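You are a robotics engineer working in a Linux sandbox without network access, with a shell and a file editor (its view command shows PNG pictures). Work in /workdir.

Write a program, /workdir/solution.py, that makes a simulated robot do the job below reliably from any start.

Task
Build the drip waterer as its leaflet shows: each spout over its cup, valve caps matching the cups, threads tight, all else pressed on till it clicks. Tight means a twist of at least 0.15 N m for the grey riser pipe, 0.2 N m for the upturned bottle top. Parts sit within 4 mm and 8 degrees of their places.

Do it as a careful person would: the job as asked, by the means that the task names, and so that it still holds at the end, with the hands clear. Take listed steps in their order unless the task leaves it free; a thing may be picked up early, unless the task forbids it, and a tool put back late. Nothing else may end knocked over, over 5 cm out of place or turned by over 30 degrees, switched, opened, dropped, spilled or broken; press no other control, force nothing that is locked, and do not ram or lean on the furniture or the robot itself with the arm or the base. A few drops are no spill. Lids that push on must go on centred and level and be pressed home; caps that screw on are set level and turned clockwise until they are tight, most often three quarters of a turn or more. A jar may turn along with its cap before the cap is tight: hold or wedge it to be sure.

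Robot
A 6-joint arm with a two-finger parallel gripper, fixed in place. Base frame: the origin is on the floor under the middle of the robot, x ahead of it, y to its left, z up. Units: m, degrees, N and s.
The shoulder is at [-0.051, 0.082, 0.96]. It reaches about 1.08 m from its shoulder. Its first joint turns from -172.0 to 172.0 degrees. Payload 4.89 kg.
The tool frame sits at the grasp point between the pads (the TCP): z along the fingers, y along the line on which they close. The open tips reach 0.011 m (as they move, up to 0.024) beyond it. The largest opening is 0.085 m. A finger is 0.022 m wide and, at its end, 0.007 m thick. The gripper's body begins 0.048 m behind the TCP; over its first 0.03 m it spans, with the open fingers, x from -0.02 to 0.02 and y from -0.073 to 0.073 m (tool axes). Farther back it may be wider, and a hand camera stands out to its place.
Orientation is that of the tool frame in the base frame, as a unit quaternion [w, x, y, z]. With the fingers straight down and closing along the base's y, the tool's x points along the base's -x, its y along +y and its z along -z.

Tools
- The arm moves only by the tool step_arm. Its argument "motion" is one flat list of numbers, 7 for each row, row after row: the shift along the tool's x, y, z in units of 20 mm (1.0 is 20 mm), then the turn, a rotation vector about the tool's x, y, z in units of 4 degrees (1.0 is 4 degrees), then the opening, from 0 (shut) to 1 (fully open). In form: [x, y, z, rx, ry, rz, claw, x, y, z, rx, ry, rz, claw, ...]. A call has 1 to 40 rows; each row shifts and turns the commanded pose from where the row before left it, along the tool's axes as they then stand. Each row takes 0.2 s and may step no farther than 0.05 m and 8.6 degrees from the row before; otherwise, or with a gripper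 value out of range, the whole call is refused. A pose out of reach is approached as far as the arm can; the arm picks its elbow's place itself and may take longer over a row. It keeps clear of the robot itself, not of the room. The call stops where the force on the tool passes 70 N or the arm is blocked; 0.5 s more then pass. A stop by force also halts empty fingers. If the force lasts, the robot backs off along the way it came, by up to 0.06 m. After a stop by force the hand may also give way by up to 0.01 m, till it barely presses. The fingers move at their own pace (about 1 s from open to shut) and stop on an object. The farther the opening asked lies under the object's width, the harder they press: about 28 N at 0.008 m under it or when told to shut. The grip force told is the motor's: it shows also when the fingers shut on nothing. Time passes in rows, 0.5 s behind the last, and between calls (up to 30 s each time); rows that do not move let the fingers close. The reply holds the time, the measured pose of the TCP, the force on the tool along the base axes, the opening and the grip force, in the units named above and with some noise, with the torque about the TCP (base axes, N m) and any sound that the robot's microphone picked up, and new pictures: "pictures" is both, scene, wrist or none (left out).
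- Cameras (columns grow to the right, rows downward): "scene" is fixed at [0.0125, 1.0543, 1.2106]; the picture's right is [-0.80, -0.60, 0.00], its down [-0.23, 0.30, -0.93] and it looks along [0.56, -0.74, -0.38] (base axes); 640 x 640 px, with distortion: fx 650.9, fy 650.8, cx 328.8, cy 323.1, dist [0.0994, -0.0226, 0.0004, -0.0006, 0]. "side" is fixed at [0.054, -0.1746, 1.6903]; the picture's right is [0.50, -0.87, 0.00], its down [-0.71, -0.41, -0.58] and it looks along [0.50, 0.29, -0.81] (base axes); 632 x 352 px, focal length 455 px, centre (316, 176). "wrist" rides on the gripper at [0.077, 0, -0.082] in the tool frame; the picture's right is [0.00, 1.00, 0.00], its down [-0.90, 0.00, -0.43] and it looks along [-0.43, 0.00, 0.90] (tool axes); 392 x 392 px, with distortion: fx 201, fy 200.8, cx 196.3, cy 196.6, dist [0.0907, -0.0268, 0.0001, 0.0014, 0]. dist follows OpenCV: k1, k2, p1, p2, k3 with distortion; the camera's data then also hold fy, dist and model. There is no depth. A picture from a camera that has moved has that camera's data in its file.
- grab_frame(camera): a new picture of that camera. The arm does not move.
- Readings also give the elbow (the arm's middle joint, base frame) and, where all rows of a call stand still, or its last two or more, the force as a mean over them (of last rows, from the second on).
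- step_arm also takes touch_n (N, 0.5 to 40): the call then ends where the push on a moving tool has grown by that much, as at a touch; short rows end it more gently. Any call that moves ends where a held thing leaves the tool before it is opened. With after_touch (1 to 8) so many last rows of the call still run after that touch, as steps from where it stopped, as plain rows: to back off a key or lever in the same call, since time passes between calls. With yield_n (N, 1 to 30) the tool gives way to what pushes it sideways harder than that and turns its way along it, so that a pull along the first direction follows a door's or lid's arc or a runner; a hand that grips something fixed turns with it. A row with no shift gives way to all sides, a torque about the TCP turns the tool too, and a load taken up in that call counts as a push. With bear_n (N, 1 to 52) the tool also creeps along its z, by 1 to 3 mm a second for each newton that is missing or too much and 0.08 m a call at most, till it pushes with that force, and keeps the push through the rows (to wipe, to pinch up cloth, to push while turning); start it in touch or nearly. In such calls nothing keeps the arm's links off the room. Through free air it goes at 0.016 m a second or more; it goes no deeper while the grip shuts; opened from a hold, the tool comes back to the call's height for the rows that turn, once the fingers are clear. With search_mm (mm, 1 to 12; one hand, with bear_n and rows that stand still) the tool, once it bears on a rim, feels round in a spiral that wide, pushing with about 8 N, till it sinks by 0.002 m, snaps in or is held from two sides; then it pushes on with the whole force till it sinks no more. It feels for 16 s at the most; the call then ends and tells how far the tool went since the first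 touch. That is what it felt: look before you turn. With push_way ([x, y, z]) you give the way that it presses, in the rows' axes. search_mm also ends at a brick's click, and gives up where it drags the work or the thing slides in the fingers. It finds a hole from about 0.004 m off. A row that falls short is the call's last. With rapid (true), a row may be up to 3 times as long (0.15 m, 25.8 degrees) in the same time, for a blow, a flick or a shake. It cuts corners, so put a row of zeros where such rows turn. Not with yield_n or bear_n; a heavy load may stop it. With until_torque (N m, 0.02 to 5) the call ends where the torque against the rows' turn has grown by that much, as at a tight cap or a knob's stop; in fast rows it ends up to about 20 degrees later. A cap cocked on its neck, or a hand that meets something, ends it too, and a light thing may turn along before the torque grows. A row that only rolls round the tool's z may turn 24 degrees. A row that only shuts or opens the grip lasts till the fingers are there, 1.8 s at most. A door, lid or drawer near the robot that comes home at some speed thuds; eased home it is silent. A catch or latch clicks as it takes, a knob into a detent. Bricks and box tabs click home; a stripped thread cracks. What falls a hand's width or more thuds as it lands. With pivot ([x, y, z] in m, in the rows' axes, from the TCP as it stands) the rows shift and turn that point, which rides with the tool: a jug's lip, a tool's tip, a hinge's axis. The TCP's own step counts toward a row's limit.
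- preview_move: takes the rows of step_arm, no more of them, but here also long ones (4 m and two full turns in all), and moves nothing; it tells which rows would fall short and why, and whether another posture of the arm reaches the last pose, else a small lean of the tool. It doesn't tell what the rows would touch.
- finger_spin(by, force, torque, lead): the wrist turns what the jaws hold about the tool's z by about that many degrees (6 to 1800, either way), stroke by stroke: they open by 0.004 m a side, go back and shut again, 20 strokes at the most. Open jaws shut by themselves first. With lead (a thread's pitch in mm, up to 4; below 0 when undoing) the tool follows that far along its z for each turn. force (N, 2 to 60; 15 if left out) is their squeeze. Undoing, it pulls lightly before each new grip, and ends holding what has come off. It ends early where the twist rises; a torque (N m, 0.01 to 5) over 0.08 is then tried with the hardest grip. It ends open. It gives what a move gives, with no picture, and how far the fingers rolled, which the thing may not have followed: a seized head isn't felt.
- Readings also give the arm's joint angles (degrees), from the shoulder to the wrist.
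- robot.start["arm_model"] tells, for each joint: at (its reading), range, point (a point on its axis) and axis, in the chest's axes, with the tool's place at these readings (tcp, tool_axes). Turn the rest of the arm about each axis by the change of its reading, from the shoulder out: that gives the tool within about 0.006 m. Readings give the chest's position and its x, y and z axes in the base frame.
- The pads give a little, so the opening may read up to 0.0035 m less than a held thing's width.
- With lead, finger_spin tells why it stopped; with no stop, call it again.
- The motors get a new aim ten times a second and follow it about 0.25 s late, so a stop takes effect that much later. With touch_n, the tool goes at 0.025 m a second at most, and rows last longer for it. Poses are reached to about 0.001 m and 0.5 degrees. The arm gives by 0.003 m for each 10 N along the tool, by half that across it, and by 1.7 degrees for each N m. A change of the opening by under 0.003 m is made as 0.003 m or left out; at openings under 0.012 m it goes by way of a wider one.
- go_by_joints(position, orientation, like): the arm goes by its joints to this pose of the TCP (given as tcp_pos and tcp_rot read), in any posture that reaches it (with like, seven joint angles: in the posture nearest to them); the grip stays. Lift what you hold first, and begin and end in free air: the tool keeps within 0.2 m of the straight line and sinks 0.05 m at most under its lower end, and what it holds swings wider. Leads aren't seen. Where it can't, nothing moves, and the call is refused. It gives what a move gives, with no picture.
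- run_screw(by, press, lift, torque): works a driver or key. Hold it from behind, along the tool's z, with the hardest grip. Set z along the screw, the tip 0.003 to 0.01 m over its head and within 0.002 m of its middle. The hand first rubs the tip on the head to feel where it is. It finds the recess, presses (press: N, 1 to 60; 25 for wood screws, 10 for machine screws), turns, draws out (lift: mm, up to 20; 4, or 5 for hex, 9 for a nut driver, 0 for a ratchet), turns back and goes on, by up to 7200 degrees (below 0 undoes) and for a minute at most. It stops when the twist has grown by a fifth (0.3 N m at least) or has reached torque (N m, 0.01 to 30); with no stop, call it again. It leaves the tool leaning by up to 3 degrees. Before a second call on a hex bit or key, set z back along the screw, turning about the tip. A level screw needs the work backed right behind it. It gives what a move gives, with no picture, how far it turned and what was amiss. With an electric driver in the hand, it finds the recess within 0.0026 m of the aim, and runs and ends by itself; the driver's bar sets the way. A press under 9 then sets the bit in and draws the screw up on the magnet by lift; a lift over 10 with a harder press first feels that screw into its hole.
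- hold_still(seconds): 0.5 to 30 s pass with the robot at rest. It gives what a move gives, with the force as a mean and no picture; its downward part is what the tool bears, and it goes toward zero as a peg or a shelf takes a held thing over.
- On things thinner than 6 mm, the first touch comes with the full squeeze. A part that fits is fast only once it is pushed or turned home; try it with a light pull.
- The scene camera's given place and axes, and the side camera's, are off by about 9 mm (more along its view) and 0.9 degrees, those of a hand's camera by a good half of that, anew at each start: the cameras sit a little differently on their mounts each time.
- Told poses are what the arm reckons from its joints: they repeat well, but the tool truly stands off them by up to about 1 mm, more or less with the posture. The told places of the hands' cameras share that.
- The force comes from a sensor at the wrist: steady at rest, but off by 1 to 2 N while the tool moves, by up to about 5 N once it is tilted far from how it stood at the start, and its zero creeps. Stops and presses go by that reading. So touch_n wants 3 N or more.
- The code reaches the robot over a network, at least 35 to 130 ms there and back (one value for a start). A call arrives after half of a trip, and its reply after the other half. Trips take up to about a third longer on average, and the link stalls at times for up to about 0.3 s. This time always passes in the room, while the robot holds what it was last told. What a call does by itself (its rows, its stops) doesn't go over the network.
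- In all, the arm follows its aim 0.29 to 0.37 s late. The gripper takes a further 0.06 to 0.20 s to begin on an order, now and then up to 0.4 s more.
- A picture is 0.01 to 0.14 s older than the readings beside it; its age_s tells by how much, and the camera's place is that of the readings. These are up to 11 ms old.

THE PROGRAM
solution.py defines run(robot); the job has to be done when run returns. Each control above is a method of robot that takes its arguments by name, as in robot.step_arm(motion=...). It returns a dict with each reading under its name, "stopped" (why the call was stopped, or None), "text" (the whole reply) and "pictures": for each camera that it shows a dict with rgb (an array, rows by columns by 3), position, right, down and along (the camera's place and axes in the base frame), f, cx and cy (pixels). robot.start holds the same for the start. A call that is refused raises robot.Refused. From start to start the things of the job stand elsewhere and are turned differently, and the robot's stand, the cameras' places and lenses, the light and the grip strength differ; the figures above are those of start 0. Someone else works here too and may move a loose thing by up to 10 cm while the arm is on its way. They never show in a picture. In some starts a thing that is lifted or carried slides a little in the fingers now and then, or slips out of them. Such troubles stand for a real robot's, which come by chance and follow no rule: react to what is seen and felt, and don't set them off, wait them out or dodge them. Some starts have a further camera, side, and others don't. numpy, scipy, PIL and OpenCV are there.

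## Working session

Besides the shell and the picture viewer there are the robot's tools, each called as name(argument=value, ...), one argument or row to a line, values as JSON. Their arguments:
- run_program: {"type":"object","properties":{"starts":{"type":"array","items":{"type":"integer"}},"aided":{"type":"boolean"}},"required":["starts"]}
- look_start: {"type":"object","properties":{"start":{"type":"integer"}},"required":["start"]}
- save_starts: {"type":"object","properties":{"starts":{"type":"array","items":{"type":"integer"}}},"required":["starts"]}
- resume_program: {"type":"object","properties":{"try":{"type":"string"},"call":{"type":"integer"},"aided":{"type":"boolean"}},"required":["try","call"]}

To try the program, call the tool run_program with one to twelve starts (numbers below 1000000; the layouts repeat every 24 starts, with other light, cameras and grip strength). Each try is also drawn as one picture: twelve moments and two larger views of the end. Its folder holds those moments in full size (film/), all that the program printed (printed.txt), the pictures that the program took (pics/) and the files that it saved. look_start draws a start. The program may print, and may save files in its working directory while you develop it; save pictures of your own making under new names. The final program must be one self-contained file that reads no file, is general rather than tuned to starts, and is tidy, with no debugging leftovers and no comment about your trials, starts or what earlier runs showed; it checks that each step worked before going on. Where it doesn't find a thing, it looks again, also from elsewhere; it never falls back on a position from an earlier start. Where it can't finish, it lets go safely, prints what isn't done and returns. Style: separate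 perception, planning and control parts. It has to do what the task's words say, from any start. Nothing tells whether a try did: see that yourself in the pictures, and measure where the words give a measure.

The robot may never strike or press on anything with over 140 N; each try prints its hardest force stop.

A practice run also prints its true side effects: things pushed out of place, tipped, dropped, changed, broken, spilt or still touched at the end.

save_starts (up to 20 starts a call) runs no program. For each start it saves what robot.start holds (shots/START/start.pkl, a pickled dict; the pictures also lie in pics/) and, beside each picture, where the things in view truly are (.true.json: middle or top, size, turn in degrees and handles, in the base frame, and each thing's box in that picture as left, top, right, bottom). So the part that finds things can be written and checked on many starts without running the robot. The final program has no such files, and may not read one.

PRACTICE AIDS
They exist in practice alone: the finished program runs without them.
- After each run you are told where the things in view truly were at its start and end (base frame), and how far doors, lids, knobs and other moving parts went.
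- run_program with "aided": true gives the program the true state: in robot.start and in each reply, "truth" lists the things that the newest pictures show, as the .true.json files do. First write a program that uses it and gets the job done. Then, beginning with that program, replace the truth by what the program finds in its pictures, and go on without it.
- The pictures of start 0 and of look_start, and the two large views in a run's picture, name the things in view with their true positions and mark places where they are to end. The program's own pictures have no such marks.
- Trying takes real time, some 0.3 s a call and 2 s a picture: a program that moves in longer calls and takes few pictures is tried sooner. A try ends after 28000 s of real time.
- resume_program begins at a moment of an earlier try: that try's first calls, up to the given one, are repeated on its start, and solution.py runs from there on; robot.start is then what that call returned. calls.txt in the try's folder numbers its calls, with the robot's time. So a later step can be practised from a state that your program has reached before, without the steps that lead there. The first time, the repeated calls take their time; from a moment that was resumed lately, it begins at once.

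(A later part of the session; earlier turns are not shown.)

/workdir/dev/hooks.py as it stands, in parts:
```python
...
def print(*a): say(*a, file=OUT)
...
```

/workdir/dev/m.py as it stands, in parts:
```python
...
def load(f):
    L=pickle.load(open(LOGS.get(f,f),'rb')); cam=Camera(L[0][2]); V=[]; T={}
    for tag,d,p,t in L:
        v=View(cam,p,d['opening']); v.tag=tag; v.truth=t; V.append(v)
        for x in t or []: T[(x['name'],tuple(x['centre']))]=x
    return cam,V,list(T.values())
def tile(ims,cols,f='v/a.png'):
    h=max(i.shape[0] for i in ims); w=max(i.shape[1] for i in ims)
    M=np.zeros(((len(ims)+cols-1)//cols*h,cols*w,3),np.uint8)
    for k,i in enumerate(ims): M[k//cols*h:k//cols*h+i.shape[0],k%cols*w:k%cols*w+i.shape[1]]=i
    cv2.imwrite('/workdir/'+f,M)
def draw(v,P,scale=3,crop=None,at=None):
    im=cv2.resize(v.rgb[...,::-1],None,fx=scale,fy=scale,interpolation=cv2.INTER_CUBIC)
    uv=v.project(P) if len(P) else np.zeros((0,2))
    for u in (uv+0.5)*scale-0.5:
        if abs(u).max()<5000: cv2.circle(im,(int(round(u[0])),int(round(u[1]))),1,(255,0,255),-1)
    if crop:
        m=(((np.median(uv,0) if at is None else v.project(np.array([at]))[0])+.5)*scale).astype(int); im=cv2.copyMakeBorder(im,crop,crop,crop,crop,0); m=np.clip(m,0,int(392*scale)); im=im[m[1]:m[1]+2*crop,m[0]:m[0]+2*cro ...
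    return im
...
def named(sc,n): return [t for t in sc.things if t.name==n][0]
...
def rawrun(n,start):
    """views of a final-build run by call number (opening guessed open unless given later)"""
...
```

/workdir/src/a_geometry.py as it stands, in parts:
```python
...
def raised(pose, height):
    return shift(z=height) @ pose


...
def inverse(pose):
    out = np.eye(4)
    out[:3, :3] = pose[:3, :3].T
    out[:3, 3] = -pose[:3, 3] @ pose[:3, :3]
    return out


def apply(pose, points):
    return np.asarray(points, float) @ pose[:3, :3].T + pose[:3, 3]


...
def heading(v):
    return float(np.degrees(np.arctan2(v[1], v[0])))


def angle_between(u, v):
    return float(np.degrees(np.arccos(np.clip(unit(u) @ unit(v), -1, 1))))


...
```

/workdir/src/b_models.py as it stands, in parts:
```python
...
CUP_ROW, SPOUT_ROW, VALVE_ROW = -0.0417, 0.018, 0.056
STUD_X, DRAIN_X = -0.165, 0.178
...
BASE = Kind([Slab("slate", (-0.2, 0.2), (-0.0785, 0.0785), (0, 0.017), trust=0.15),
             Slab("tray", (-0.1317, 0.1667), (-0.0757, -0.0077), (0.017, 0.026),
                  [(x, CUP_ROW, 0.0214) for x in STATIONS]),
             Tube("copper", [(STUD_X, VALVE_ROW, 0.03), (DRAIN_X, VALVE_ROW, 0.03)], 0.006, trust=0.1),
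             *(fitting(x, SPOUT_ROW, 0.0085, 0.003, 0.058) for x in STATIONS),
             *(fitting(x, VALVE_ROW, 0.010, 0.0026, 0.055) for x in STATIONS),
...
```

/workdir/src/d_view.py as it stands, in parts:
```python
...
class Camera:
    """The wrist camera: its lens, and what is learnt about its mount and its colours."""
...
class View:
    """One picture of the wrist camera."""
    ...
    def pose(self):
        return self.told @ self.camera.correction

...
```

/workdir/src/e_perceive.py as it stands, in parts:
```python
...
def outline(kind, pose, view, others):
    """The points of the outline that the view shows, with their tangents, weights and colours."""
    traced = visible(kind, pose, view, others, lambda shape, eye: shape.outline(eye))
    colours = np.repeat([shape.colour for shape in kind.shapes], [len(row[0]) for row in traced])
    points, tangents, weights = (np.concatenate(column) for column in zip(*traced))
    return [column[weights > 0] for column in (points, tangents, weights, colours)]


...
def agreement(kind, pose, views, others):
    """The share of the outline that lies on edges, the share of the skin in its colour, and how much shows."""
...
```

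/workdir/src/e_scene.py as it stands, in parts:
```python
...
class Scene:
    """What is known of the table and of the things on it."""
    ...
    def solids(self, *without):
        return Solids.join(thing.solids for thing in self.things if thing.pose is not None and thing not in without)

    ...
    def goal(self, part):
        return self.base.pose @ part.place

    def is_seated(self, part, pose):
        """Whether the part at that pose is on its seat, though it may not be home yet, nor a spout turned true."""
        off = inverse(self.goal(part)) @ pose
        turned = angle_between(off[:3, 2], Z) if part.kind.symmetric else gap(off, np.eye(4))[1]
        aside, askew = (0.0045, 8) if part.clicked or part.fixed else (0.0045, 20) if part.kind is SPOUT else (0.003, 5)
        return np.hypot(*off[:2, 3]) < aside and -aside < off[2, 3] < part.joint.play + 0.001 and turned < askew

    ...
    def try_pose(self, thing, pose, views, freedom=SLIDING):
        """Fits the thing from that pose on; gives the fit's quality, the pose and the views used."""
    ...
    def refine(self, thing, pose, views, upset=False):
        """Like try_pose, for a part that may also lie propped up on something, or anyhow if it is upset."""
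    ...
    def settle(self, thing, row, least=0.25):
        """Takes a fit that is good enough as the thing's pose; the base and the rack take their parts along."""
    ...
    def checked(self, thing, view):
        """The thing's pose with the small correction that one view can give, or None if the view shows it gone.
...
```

View /workdir/v/a.png

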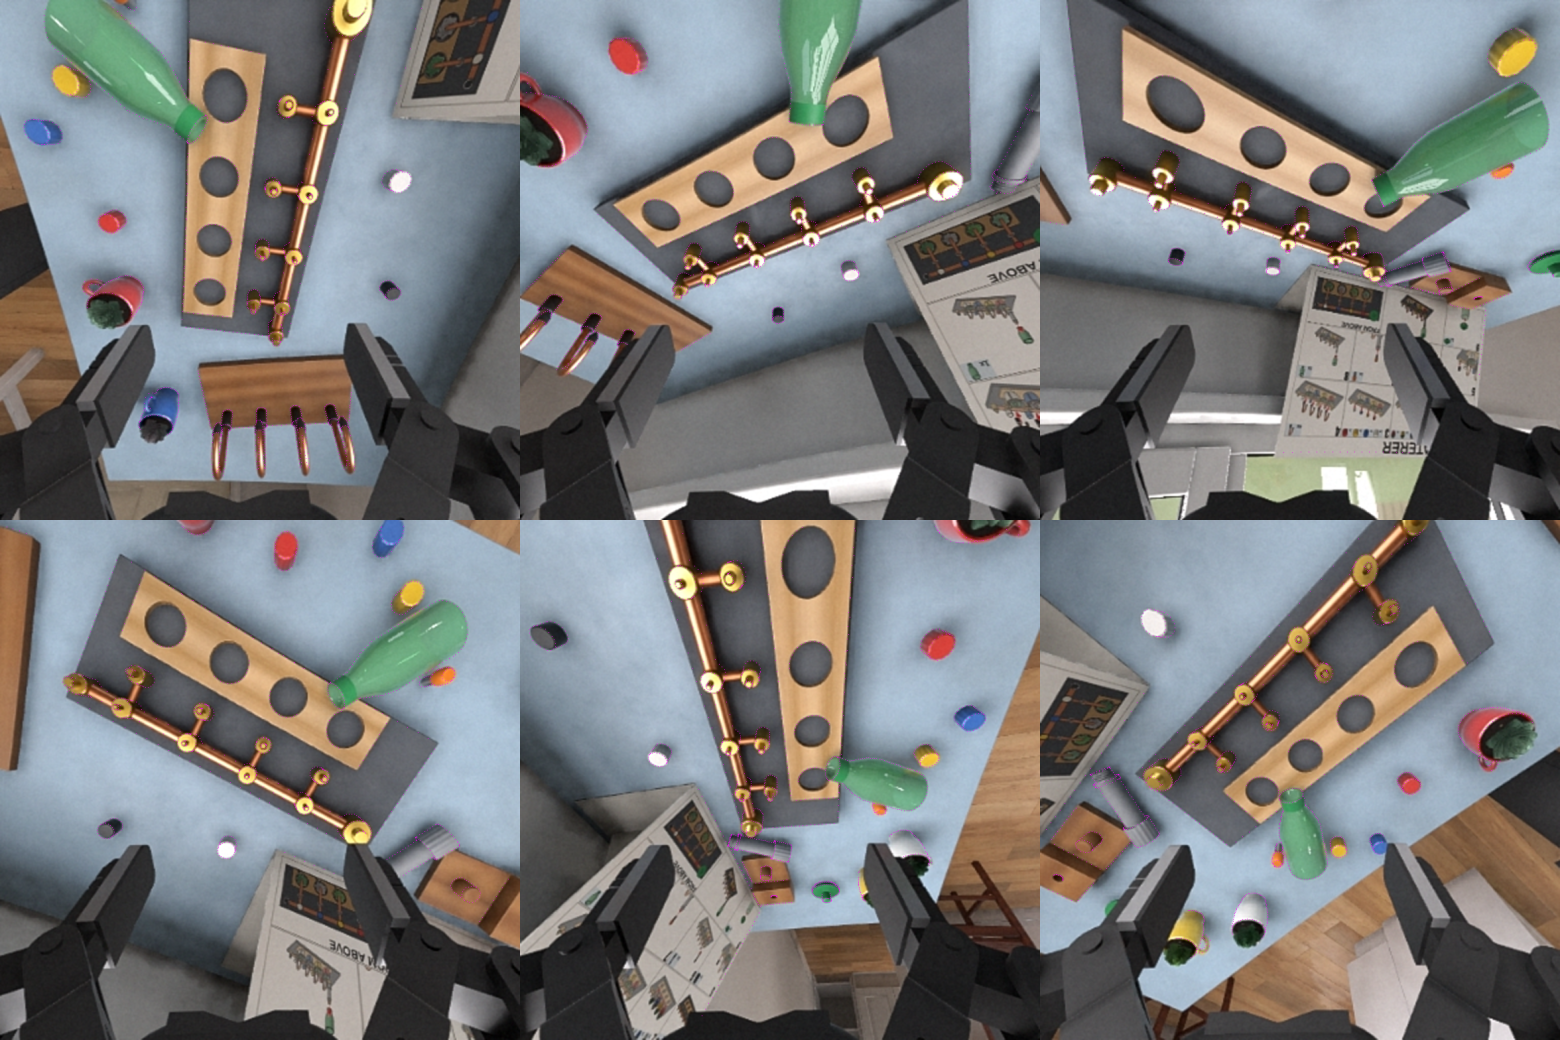

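```bash
cd /workdir && cat > dev/w4.py <<'E'
exec(open('/workdir/dev/m.py').read())
calls,pic=rawrun(54,250)
cam=Camera(pic(calls[0])); V=[View(cam,pic(c),0.085) for c in calls[:20]]
sc=Scene(); cam.correction,sc.level,sc.low,sc.high,poses=pickle.load(open('/tmp/s250.pkl','rb'))
for t,p in zip(sc.things,poses): t.pose=p
B0=sc.base.pose.copy()
def show(tag,r): print(tag,round(r[0],2),((r[1]-B0)[:3,3]*1000).round(1),round(heading(r[1][:3,0])-heading(B0[:3,0]),2),'stud',((apply(r[1],[STUD_X,VALVE_ROW,0])-apply(B0,[STUD_X,VALVE_ROW,0]))*1000).round(1))
def W(cs,o): return [View(cam,pic(c),o) for c in cs]
show('115',sc.try_pose(sc.base,B0,W([111,115,118],0.054)))
for p in sc.parts[:13]: p.pose=sc.goal(p); p.fixed=True
for cs,o in (([583],0.0),([626],0.024),([653,657,660],0.024),([663],0.024),([719],0.042),([738],0.017),([763],0.05),([790,794,797],0.05),([800],0.05),([848],0.05),([910,913,916],0.07),([919,922,925],0.07)):
    vs=W(cs,o); r=sc.try_pose(sc.base,B0,vs); show(str(cs),r)
    if len(cs)==1:
        c=sc.checked(sc.base,vs[0]); print('     checked',None if c is None else ((c-B0)[:3,3]*1000).round(1), 'amount',agreement(BASE,B0,vs,sc.solids(sc.base))[2])
for p in sc.parts[13:15]: p.pose=sc.goal(p); p.fixed=True
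bottle=named(sc,'bottle top'); ims=[]
for cs in ([910,913,916],[928,931,934]):
  vs=W(cs,0.07)
  for base in (B0,r[1]):
    sc.settle(sc.base,(1,base))
    for up in (0,1):
        q,p,_=sc.refine(bottle,raised(sc.goal(bottle),0.008),vs,up); off=inverse(sc.goal(bottle))@p
        print(cs,up,round(q,2),(off[:3,3]*1000).round(1),round(angle_between(off[:3,2],Z),1),sc.is_seated(bottle,p))
  for v in vs: ims.append(draw(v,apply(p,outline(bottle.kind,p,v,sc.solids(bottle))[0]),4,220))
tile(ims,3)
print(bottle.joint, named(sc,'riser pipe').joint)
E
python dev/w4.py
```

```text
115 0.72 [ 0.2 -0.1  0. ] 0.01 stud [ 0.2 -0.1  0. ]
[583] 0.59 [-0.2 -0.3  0. ] -0.11 stud [ 0.2 -0.4  0. ]
     checked [-0.2 -0.3  0. ] amount 48.03
[626] 0.52 [-0.7  0.   0. ] -0.49 stud [ 0.6 -0.6  0. ]
     checked [-0.8 -0.   0. ] amount 40.75
[653, 657, 660] 0.51 [-0.1  0.   0. ] -0.03 stud [-0.1 -0.   0. ]
[663] 0.52 [-1.   0.3  0. ] -0.5 stud [ 0.4 -0.3  0. ]
     checked [-1.   0.3  0. ] amount 40.05
[719] 0.53 [-0.8  0.4  0. ] 0.33 stud [-1.7  0.8  0. ]
     checked [-0.8  0.4  0. ] amount 78.68
[738] 0.5 [-1.1  0.7  0. ] 0.32 stud [-2.   1.1  0. ]
     checked [-1.1  0.7  0. ] amount 81.3
[763] 0.0 [0.4 3.8 0. ] -0.87 stud [2.8 2.7 0. ]
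     checked [0. 0. 0.] amount 8.069999999999999
[790, 794, 797] 0.34 [-1.1  0.4  0. ] 0.26 stud [-1.8  0.7  0. ]
[800] 0.0 [0.7 1.4 0. ] -0.47 stud [2.  0.8 0. ]
     checked [0. 0. 0.] amount 8.79
[848] 0.0 [1.2 1.4 0. ] -0.93 stud [3.7 0.2 0. ]
     checked [0. 0. 0.] amount 7.6499999999999995
[910, 913, 916] 0.54 [-1.   0.5  0. ] 0.32 stud [-1.9  0.9  0. ]
[919, 922, 925] 0.57 [-1.2  0.3  0. ] 0.28 stud [-2.   0.7  0. ]
[910, 913, 916] 0 0.67 [-2.7 -1.4 12.4] 5.7 False
[910, 913, 916] 1 0.67 [-2.7 -1.4 12.4] 5.7 False
[910, 913, 916] 0 0.67 [-2.3  0.6 12.3] 5.7 False
[910, 913, 916] 1 0.67 [-2.3  0.6 12.3] 5.7 False
[928, 931, 934] 0 0.72 [-3.1 -0.9 11.3] 5.8 False
[928, 931, 934] 1 0.72 [-3.1 -0.9 11.3] 5.8 False
[928, 931, 934] 0 0.72 [-2.6  1.3 11.4] 5.9 False
[928, 931, 934] 1 0.72 [-2.6  1.3 11.4] 5.9 False
Joint(fixing='screw', entry=0.0285, play=0.0111, capture=0.001, rim=0.0125, force=6, torque=0.2) Joint(fixing='screw', entry=0.011, play=0.0092, capture=0.001, rim=0.0125, force=6, torque=0.15)
```

View /workdir/v/a.png

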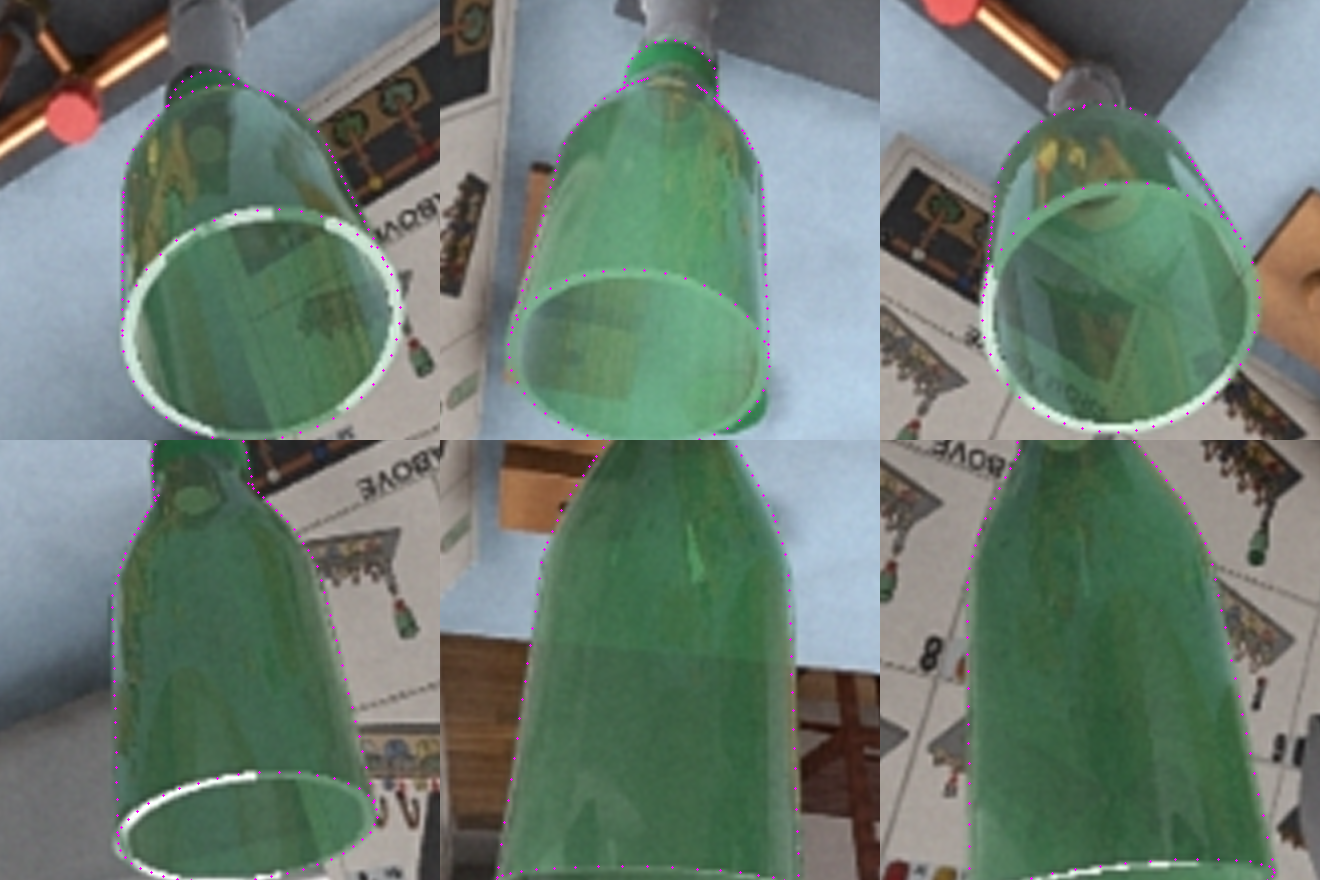

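```bash
cd /workdir && awk '$2>520 && $2<1400{printf "%s(%d)%s ", $1,$2,substr($4,1,1)}' runs/054_start249/calls.txt | tr ' ' '\n' | grep -v 'p$' | tr '\n' ' '
```

```text
315(520)s 316(521)g 317(522)s 318(525)s 319(526)s 320(527)s 322(534)s 323(534)g 324(535)s 325(542)s 326(544)s 327(545)s 328(547)s 330(548)s 331(551)s 332(553)s 333(555)s 334(555)g 336(563)s 337(563)g 339(568)s 340(568)g 342(571)s 343(571)g 345(576)s 346(576)g 347(577)s 348(580)s 349(582)s 350(583)s 352(587)s 353(590)s 355(595)s 356(595)g 358(600)s 359(600)g 361(603)s 362(603)g 364(610)s 365(610)g 367(615)s 368(615)g 370(618)s 371(618)g 373(636)s 374(636)g 375(637)s 376(640)s 377(642)s 378(644)s 380(652)s 381(652)g 382(653)s 383(659)s 384(660)s 385(662)s 387(666)s 388(667)g 390(672)s 391(672)g 393(675)s 394(675)g 396(678)s 397(678)g 399(683)s 400(683)g 402(686)s 403(686)g 405(690)s 406(690)g 407(691)s 408(694)s 409(696)s 410(697)s 411(699)s 412(700)s 413(702)s 414(702)g 416(708)s 417(709)g 419(714)s 420(714)g 422(717)s 423(717)g 425(722)s 426(722)g 427(723)s 428(726)s 429(728)s 430(729)s 432(737)s 433(737)g 434(739)s 435(746)s 436(748)s 437(752)s 438(754)s 439(756)s 440(756)g 442(762)s 443(762)g 445(767)s 446(767)g 448(770)s 449(770)g 451(774)s 452(775)g 453(776)s 454(779)s 455(780)s 456(782)s 458(789)s 459(789)g 461(791)s 462(792)s 463(800)s 464(802)s 465(805)s 466(808)s 467(809)s 468(811)s 469(813)s 471(817)s 472(817)g 474(822)s 475(822)g 477(825)s 478(825)g 480(843)s 481(843)g 483(848)s 484(848)g 486(852)s 487(852)g 488(857)s 490(861)s 491(861)g 493(866)s 494(866)g 496(869)s 497(869)g 498(885)s 500(889)s 501(889)g 503(894)s 504(894)g 506(897)s 507(897)g 509(905)s 510(905)g 512(908)s 513(908)g 515(912)s 516(912)g 518(916)s 519(916)g 521(919)s 522(919)g 524(921)s 525(921)g 527(924)s 528(924)g 530(928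)s 531(928)g 533(932)s 534(932)g 536(935)s 537(935)g 539(962)s 540(962)g 542(967)s 543(967)g 545(970)s 546(970)g 547(985)s 549(991)s 550(991)g 552(996)s 553(996)g 555(999)s 556(999)g 558(1004)s 559(1004)g 560(1005)s 561(1008)s 562(1010)s 563(1011)s 565(1018)s 566(1018)g 567(1020)s 568(1027)s 569(1030)s 570(1032)s 571(1034)s 572(1034)g 574(1037)s 575(1037)g 577(1042)s 578(1042)g 580(1046)s 581(1046)g 582(1061)s 584(1064)s 585(1064)g 587(1069)s 588(1069)g 590(1073)s 591(1073)g 592(1088)s 594(1091)s 595(1092)g 597(1096)s 598(1096)g 600(1100)s 601(1100)g 603(1107)s 604(1108)g 606(1111)s 607(1111)g 609(1115)s 610(1115)g 612(1118)s 613(1118)g 615(1122)s 616(1122)g 618(1124)s 619(1124)g 621(1127)s 622(1127)g 624(1131)s 625(1131)g 627(1134)s 628(1134)g 630(1138)s 631(1138)g 633(1165)s 634(1165)g 636(1170)s 637(1170)g 639(1173)s 640(1173)g 641(1189)s 643(1193)s 644(1193)g 646(1197)s 647(1197)g 649(1201)s 650(1201)g 651(1218)s 653(1222)s 654(1222)g 656(1226)s 657(1227)g 659(1230)s 660(1230)g 661(1247)s 663(1251)s 664(1251)g 666(1255)s 667(1255)g 669(1259)s 670(1259)g 672(1266)s 673(1266)g 675(1270)s 676(1270)g 678(1273)s 679(1274)g 681(1277)s 682(1277)g 684(1280)s 685(1280)g 687(1283)s 688(1283)g 690(1286)s 691(1286)g 693(1290)s 694(1290)g 696(1293)s 697(1293)g 699(1297)s 700(1297)g 702(1325)s 703(1325)g 705(1330)s 706(1330)g 708(1333)s 709(1333)g 710(1349)s 712(1353)s 713(1353)g 715(1358)s 716(1358)g 718(1362)s 719(1362)g 720(1378)s 722(1382)s 723(1382)g 725(1387)s 726(1388)g 728(1391)s 729(1391)g 731(1399)s 732(1399)g 
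```

```bash
cd /workdir; ls; ls src dev; wc -l src/*; ls runs 2>/dev/null | tail -5
```

```text
__pycache__
debug.txt
dev
ex0.py
lib0.py
mont.py
pics
runs
shots
solution.py
src
start0
tr.py
v
dev:
b1.py
b2.py
b3.py
b4.py
b5.py
b6.py
b7.py
b8.py
build.py
cal.pkl
cal2.pkl
ed.py
ef.py
ends.py
fin.py
h1.py
hand.py
hooks.py
k1.py
k2.py
light.py
lint.py
m.py
mkhand.py
p1.py
p2.py
q1.py
q10.py
q11.py
q12.py
q13.py
q14.py
q15.py
q16.py
q2.py
q20.py
q21.py
q22.py
q23.py
q24.py
q25.py
q3.py
q4.py
q5.py
q6.py
q7.py
q8.py
q9.py
r1.py
r1.sh
r2.py
r3.py
r4.py
r5.py
r6.py
r7.py
scenes.pkl
see.py
seed.py
sh.sh
stat.py
t1.py
t10.py
t11.py
t12.py
t13.py
t14.py
t15.py
t16.py
t17.py
t18.py
t19.py
t2.py
t20.py
t21.py
t22.py
t23.py
t3.py
t4.py
t5.py
t6.py
t7.py
t8.py
t9.py
u1.py
u2.py
u3.py
u4.py
u5.py
u6.py
w1.py
w2.py
w3.py
w4.py
wp.py
x0.pkl
x_cup.py
x_drop.py
x_pipe.py
x_rack.py
x_slip.py
xhead.py

src:
a2_shapes.py
a_geometry.py
b_models.py
c_arm.py
d_view.py
e_perceive.py
e_scene.py
f_plan.py
g_control.py
h_skills.py
i_job.py
   202 src/a2_shapes.py
   104 src/a_geometry.py
   149 src/b_models.py
   106 src/c_arm.py
   187 src/d_view.py
   261 src/e_perceive.py
   358 src/e_scene.py
   348 src/f_plan.py
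    86 src/g_control.py
   414 src/h_skills.py
   212 src/i_job.py
  2427 total
054_start247
054_start248
054_start249
054_start250
054_start251
```

```bash
cd /workdir; cat src/i_job.py
```

```text
# ======================================================================================
# The job
# ======================================================================================

ROUNDS, ATTEMPTS, MOST_TIME = 3, 7, 9000
MOST_DRAG = 0.043


class Job:
    """Puts the parts on the base, one by one in the leaflet's order."""

    def __init__(self, robot):
        self.scene, self.arm = Scene(), Arm(robot)
        self.planner = Planner(self.scene)
        self.hand = Hand(self.arm, self.planner)
        self.scout = Scout(self.hand)
        self.doubted = np.eye(4)

    def make_room(self, origin):
        """Draws the base a little way out from under the window sill if the riser is cramped there."""
        base = self.scene.base
        way = np.array([origin[0] - MOST_DRAG - base.centre[0], 0, 0])
        if self.scene.sill_gap < 0.07 and way[0] < -0.005:
            _, (tool, grasp) = self.hand.reach_one_of(
                self.planner.base_grips(), lambda option: [option[1][0] @ shift(z=-BACK_OFF), option[1][1].opening])
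            seen = self.scout.still_there(base, self.scout.look()) is not None
            if seen:
                self.hand.drag(base, tool, grasp.width, way)
            self.scout.locate(base)
            DEBUG("dragged", base.centre - origin, self.scene.sill_gap, ERR(base, base.pose))
            if not seen or base.centre[0] > origin[0] - MOST_DRAG + 0.01:
                raise Trouble("the base is still under the sill")

    def take(self, part, goal):
        """Takes hold of the part with a grasp that suits the goal. A last glance may call that off, once per place."""
        _, grasp = self.hand.reach_one_of(
            self.planner.transfers(part, part.pose, goal),
            lambda option: [part.pose @ option[1].tool @ shift(z=-BACK_OFF), option[1].opening])
        DEBUG("grasp", grasp.key, grasp.bearing)
        pose = self.scout.still_there(part, self.scout.look())
        if pose is not None:
            part.pose = pose
        elif apart(part.kind, part.pose, self.doubted) > 0.003:
            self.doubted = part.pose
            raise Trouble("it is no longer where it was")
        self.hand.close_on(part, part.pose @ grasp.tool, grasp.width)
        SNAP(self.scout)
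        part.clicked = False
        self.arm.sounds.clear()

    def set_down(self, part, goal, joint):
        """Brings the held part to a pose on the table, or on the base wherever that now is, and lowers it there."""
        hand, base = self.hand, self.scene.base
        place, height = inverse(base.pose) @ goal, joint.entry + 0.014

        def hover():
            settings = self.planner.settings(part, base.pose @ place, hand.hold, hand.width + RELEASE)
            return hand.reach_one_of(settings, lambda option: [raised(option[1], height)])[1]

        for tries in (7, 14, 21):
            if tries == 14:
                self.scout.locate(base)
            tool = hover()
            if joint is not ON_TABLE:
                view = self.scout.look()
                seen = self.scout.still_there(base, view)
                if seen is None and tries == 7:
                    continue
                if self.scout.notices_slide(view):
                    tool = hover()
                tool = tool if seen is None else seen @ inverse(base.pose) @ tool
            if hand.lower(tool, joint, tries):
                return
            hand.rise(height)
        raise Trouble("it does not slide onto its seat")

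    def carry(self, part, goal, joint):
        """Picks the part up and leaves it at the goal; a spout that is seen to be held true is pushed home at once."""
        self.take(part, goal)
        self.hand.lift_off()
        self.set_down(part, goal, joint)
        if joint is part.joint and part.beneath and "thud" in self.arm.sounds:
            raise Trouble("something fell from under it")
        if joint is part.joint and joint.fixing == "push" and faces_camera(self.hand.hold):
            self.hand.push_home()
        self.hand.let_go()
        part.clicked = self.arm.clicked and joint is not ON_TABLE

    def restand(self, part):
        """Moves the part to where it can be taken anew for its goal."""
        pose, joint = next(self.planner.stopovers(part), (None, None))
        if pose is None:
            raise Trouble("there is no way to take it")
        DEBUG("stopover", part.name, pose[:3, 2:].T.round(3).tolist())
        self.carry(part, pose, joint)
        self.scout.locate(part)

    def seat(self, part):
        """Gets the part onto its seat, by way of stopovers if it can't go straight there."""
        for other in self.planner.in_the_way(part):
            self.scout.locate(other)
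            if next(self.planner.stopovers(other), None):
                self.restand(other)
        for _ in range(5):
            goal = self.scene.goal(part)
            if is_handy(part, part.pose) and self.planner.transfer_cost(part, part.pose, goal) < np.inf:
                return self.carry(part, goal, part.joint)
            self.restand(part)
            if self.scene.is_seated(part, part.pose):
                return
        raise Trouble("it can't be stood up")

    def push_on(self, part):
        """Takes a spout anew on its stem and turns it true before pushing it home, for it sticks as it clicks."""
        if not self.scout.finds_seated(part):
            raise Trouble("it does not stand on its stem")
        goal = raised(self.scene.goal(part), LOOSE_SPOUT[2, 3])
        self.take(part, goal)
        self.hand.go(goal @ inverse(self.hand.hold), step=0.004)
        self.hand.push_home()
        self.hand.let_go()

    def choose_spout(self, part):
        """The spouts are all alike, so this one trades places with the loose one that should go next."""
        loose = [other for other in self.scene.parts if other.kind is SPOUT and not other.fixed and not other.clicked]
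        if part in loose:
            part.trade_with(min(loose, key=lambda other: self.planner.spout_rank(other, self.scene.goal(part))))

    def make_sure_of(self, part):
        """Puts a part in anew if a mishap has thrown it out of its place."""
        if not self.scout.confirms(part, self.scout.inspect(part, part.pose)):
            part.fixed = False
            self.install(part)

    def install(self, part):
        hand, fixing = self.hand, part.joint.fixing
        self.choose_spout(part)
        if not self.scout.finds_seated(part) and part.in_vain % 3 == 2:
            self.scout.look_elsewhere(part)
        if not self.scene.is_seated(part, part.pose):
            if part.beneath and part.failures:
                self.make_sure_of(part.beneath)
            self.seat(part)
        if fixing in ("press", "push") and not part.clicked:
            (hand.press if fixing == "press" else self.push_on)(part)
            part.clicked = self.arm.clicked
            if not part.clicked:
                raise Trouble("it does not click")
        if fixing == "screw":
            hand.screw(part, self.scene.goal(part))
            part.clicked = True
        part.pose = self.scene.goal(part)
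        if not self.scout.sees_in_place(part):
            raise Trouble("it is not to be seen in its place")
        part.fixed = True

    def put_aside(self, part):
        """Lowers the held part onto a free spot of the table, or else onto whatever is beneath it."""
        hand = self.hand
        with contextlib.suppress(Trouble):
            hand.lift()
            for pose in self.planner.resting_places(part):
                if next(self.planner.settings(part, pose, hand.hold, hand.width + RELEASE), None):
                    return self.set_down(part, pose, ON_TABLE)
        if hand.part is not None:
            hand.feel(raised(self.arm.aim, self.scene.level - part.centre[2]), ON_TABLE.force, step=0.004)

    def recover(self):
        """Frees the hand and draws it back."""
            if self.hand.part is not None:
                self.put_aside(self.hand.part)
            if self.arm.asked == 0 and self.arm.opening > 0.002:
                self.hand.release(self.arm.opening + RELEASE)
            self.hand.back_off()

    def attempt(self, name, step, part=None):
        """Tries a step till it works, a few times at most; tells whether it did."""
        for _ in range(ATTEMPTS):
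            if self.arm.reading["time_s"] > MOST_TIME:
                break
            try:
                DEBUG("=====", name)
                step()
                return True
            except Exception as trouble:
                DEBUG(traceback.format_exc()) if not isinstance(trouble, Trouble) else None
                print(f"{name}: {trouble}")
                if part is not None:
                    part.failures, part.in_vain = part.failures + 1, part.in_vain + 1
                self.recover()
        return False

    def run(self):
        parts = self.scene.parts
        if self.attempt("survey", self.scout.survey):
            self.attempt("making room", functools.partial(self.make_room, self.scene.base.centre))
            for _ in range(ROUNDS):
                for part in parts:
                    if not part.fixed and (part.after is None or part.after.fixed):
                        self.attempt(part.name, functools.partial(self.install, part), part)
                self.attempt("review", self.scout.review)
                if all(part.fixed for part in parts):
                    return print("The waterer is built.")
        print("Not done: " + ", ".join(part.name for part in parts if not part.fixed))


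def run(robot):
    Job(robot).run()
```

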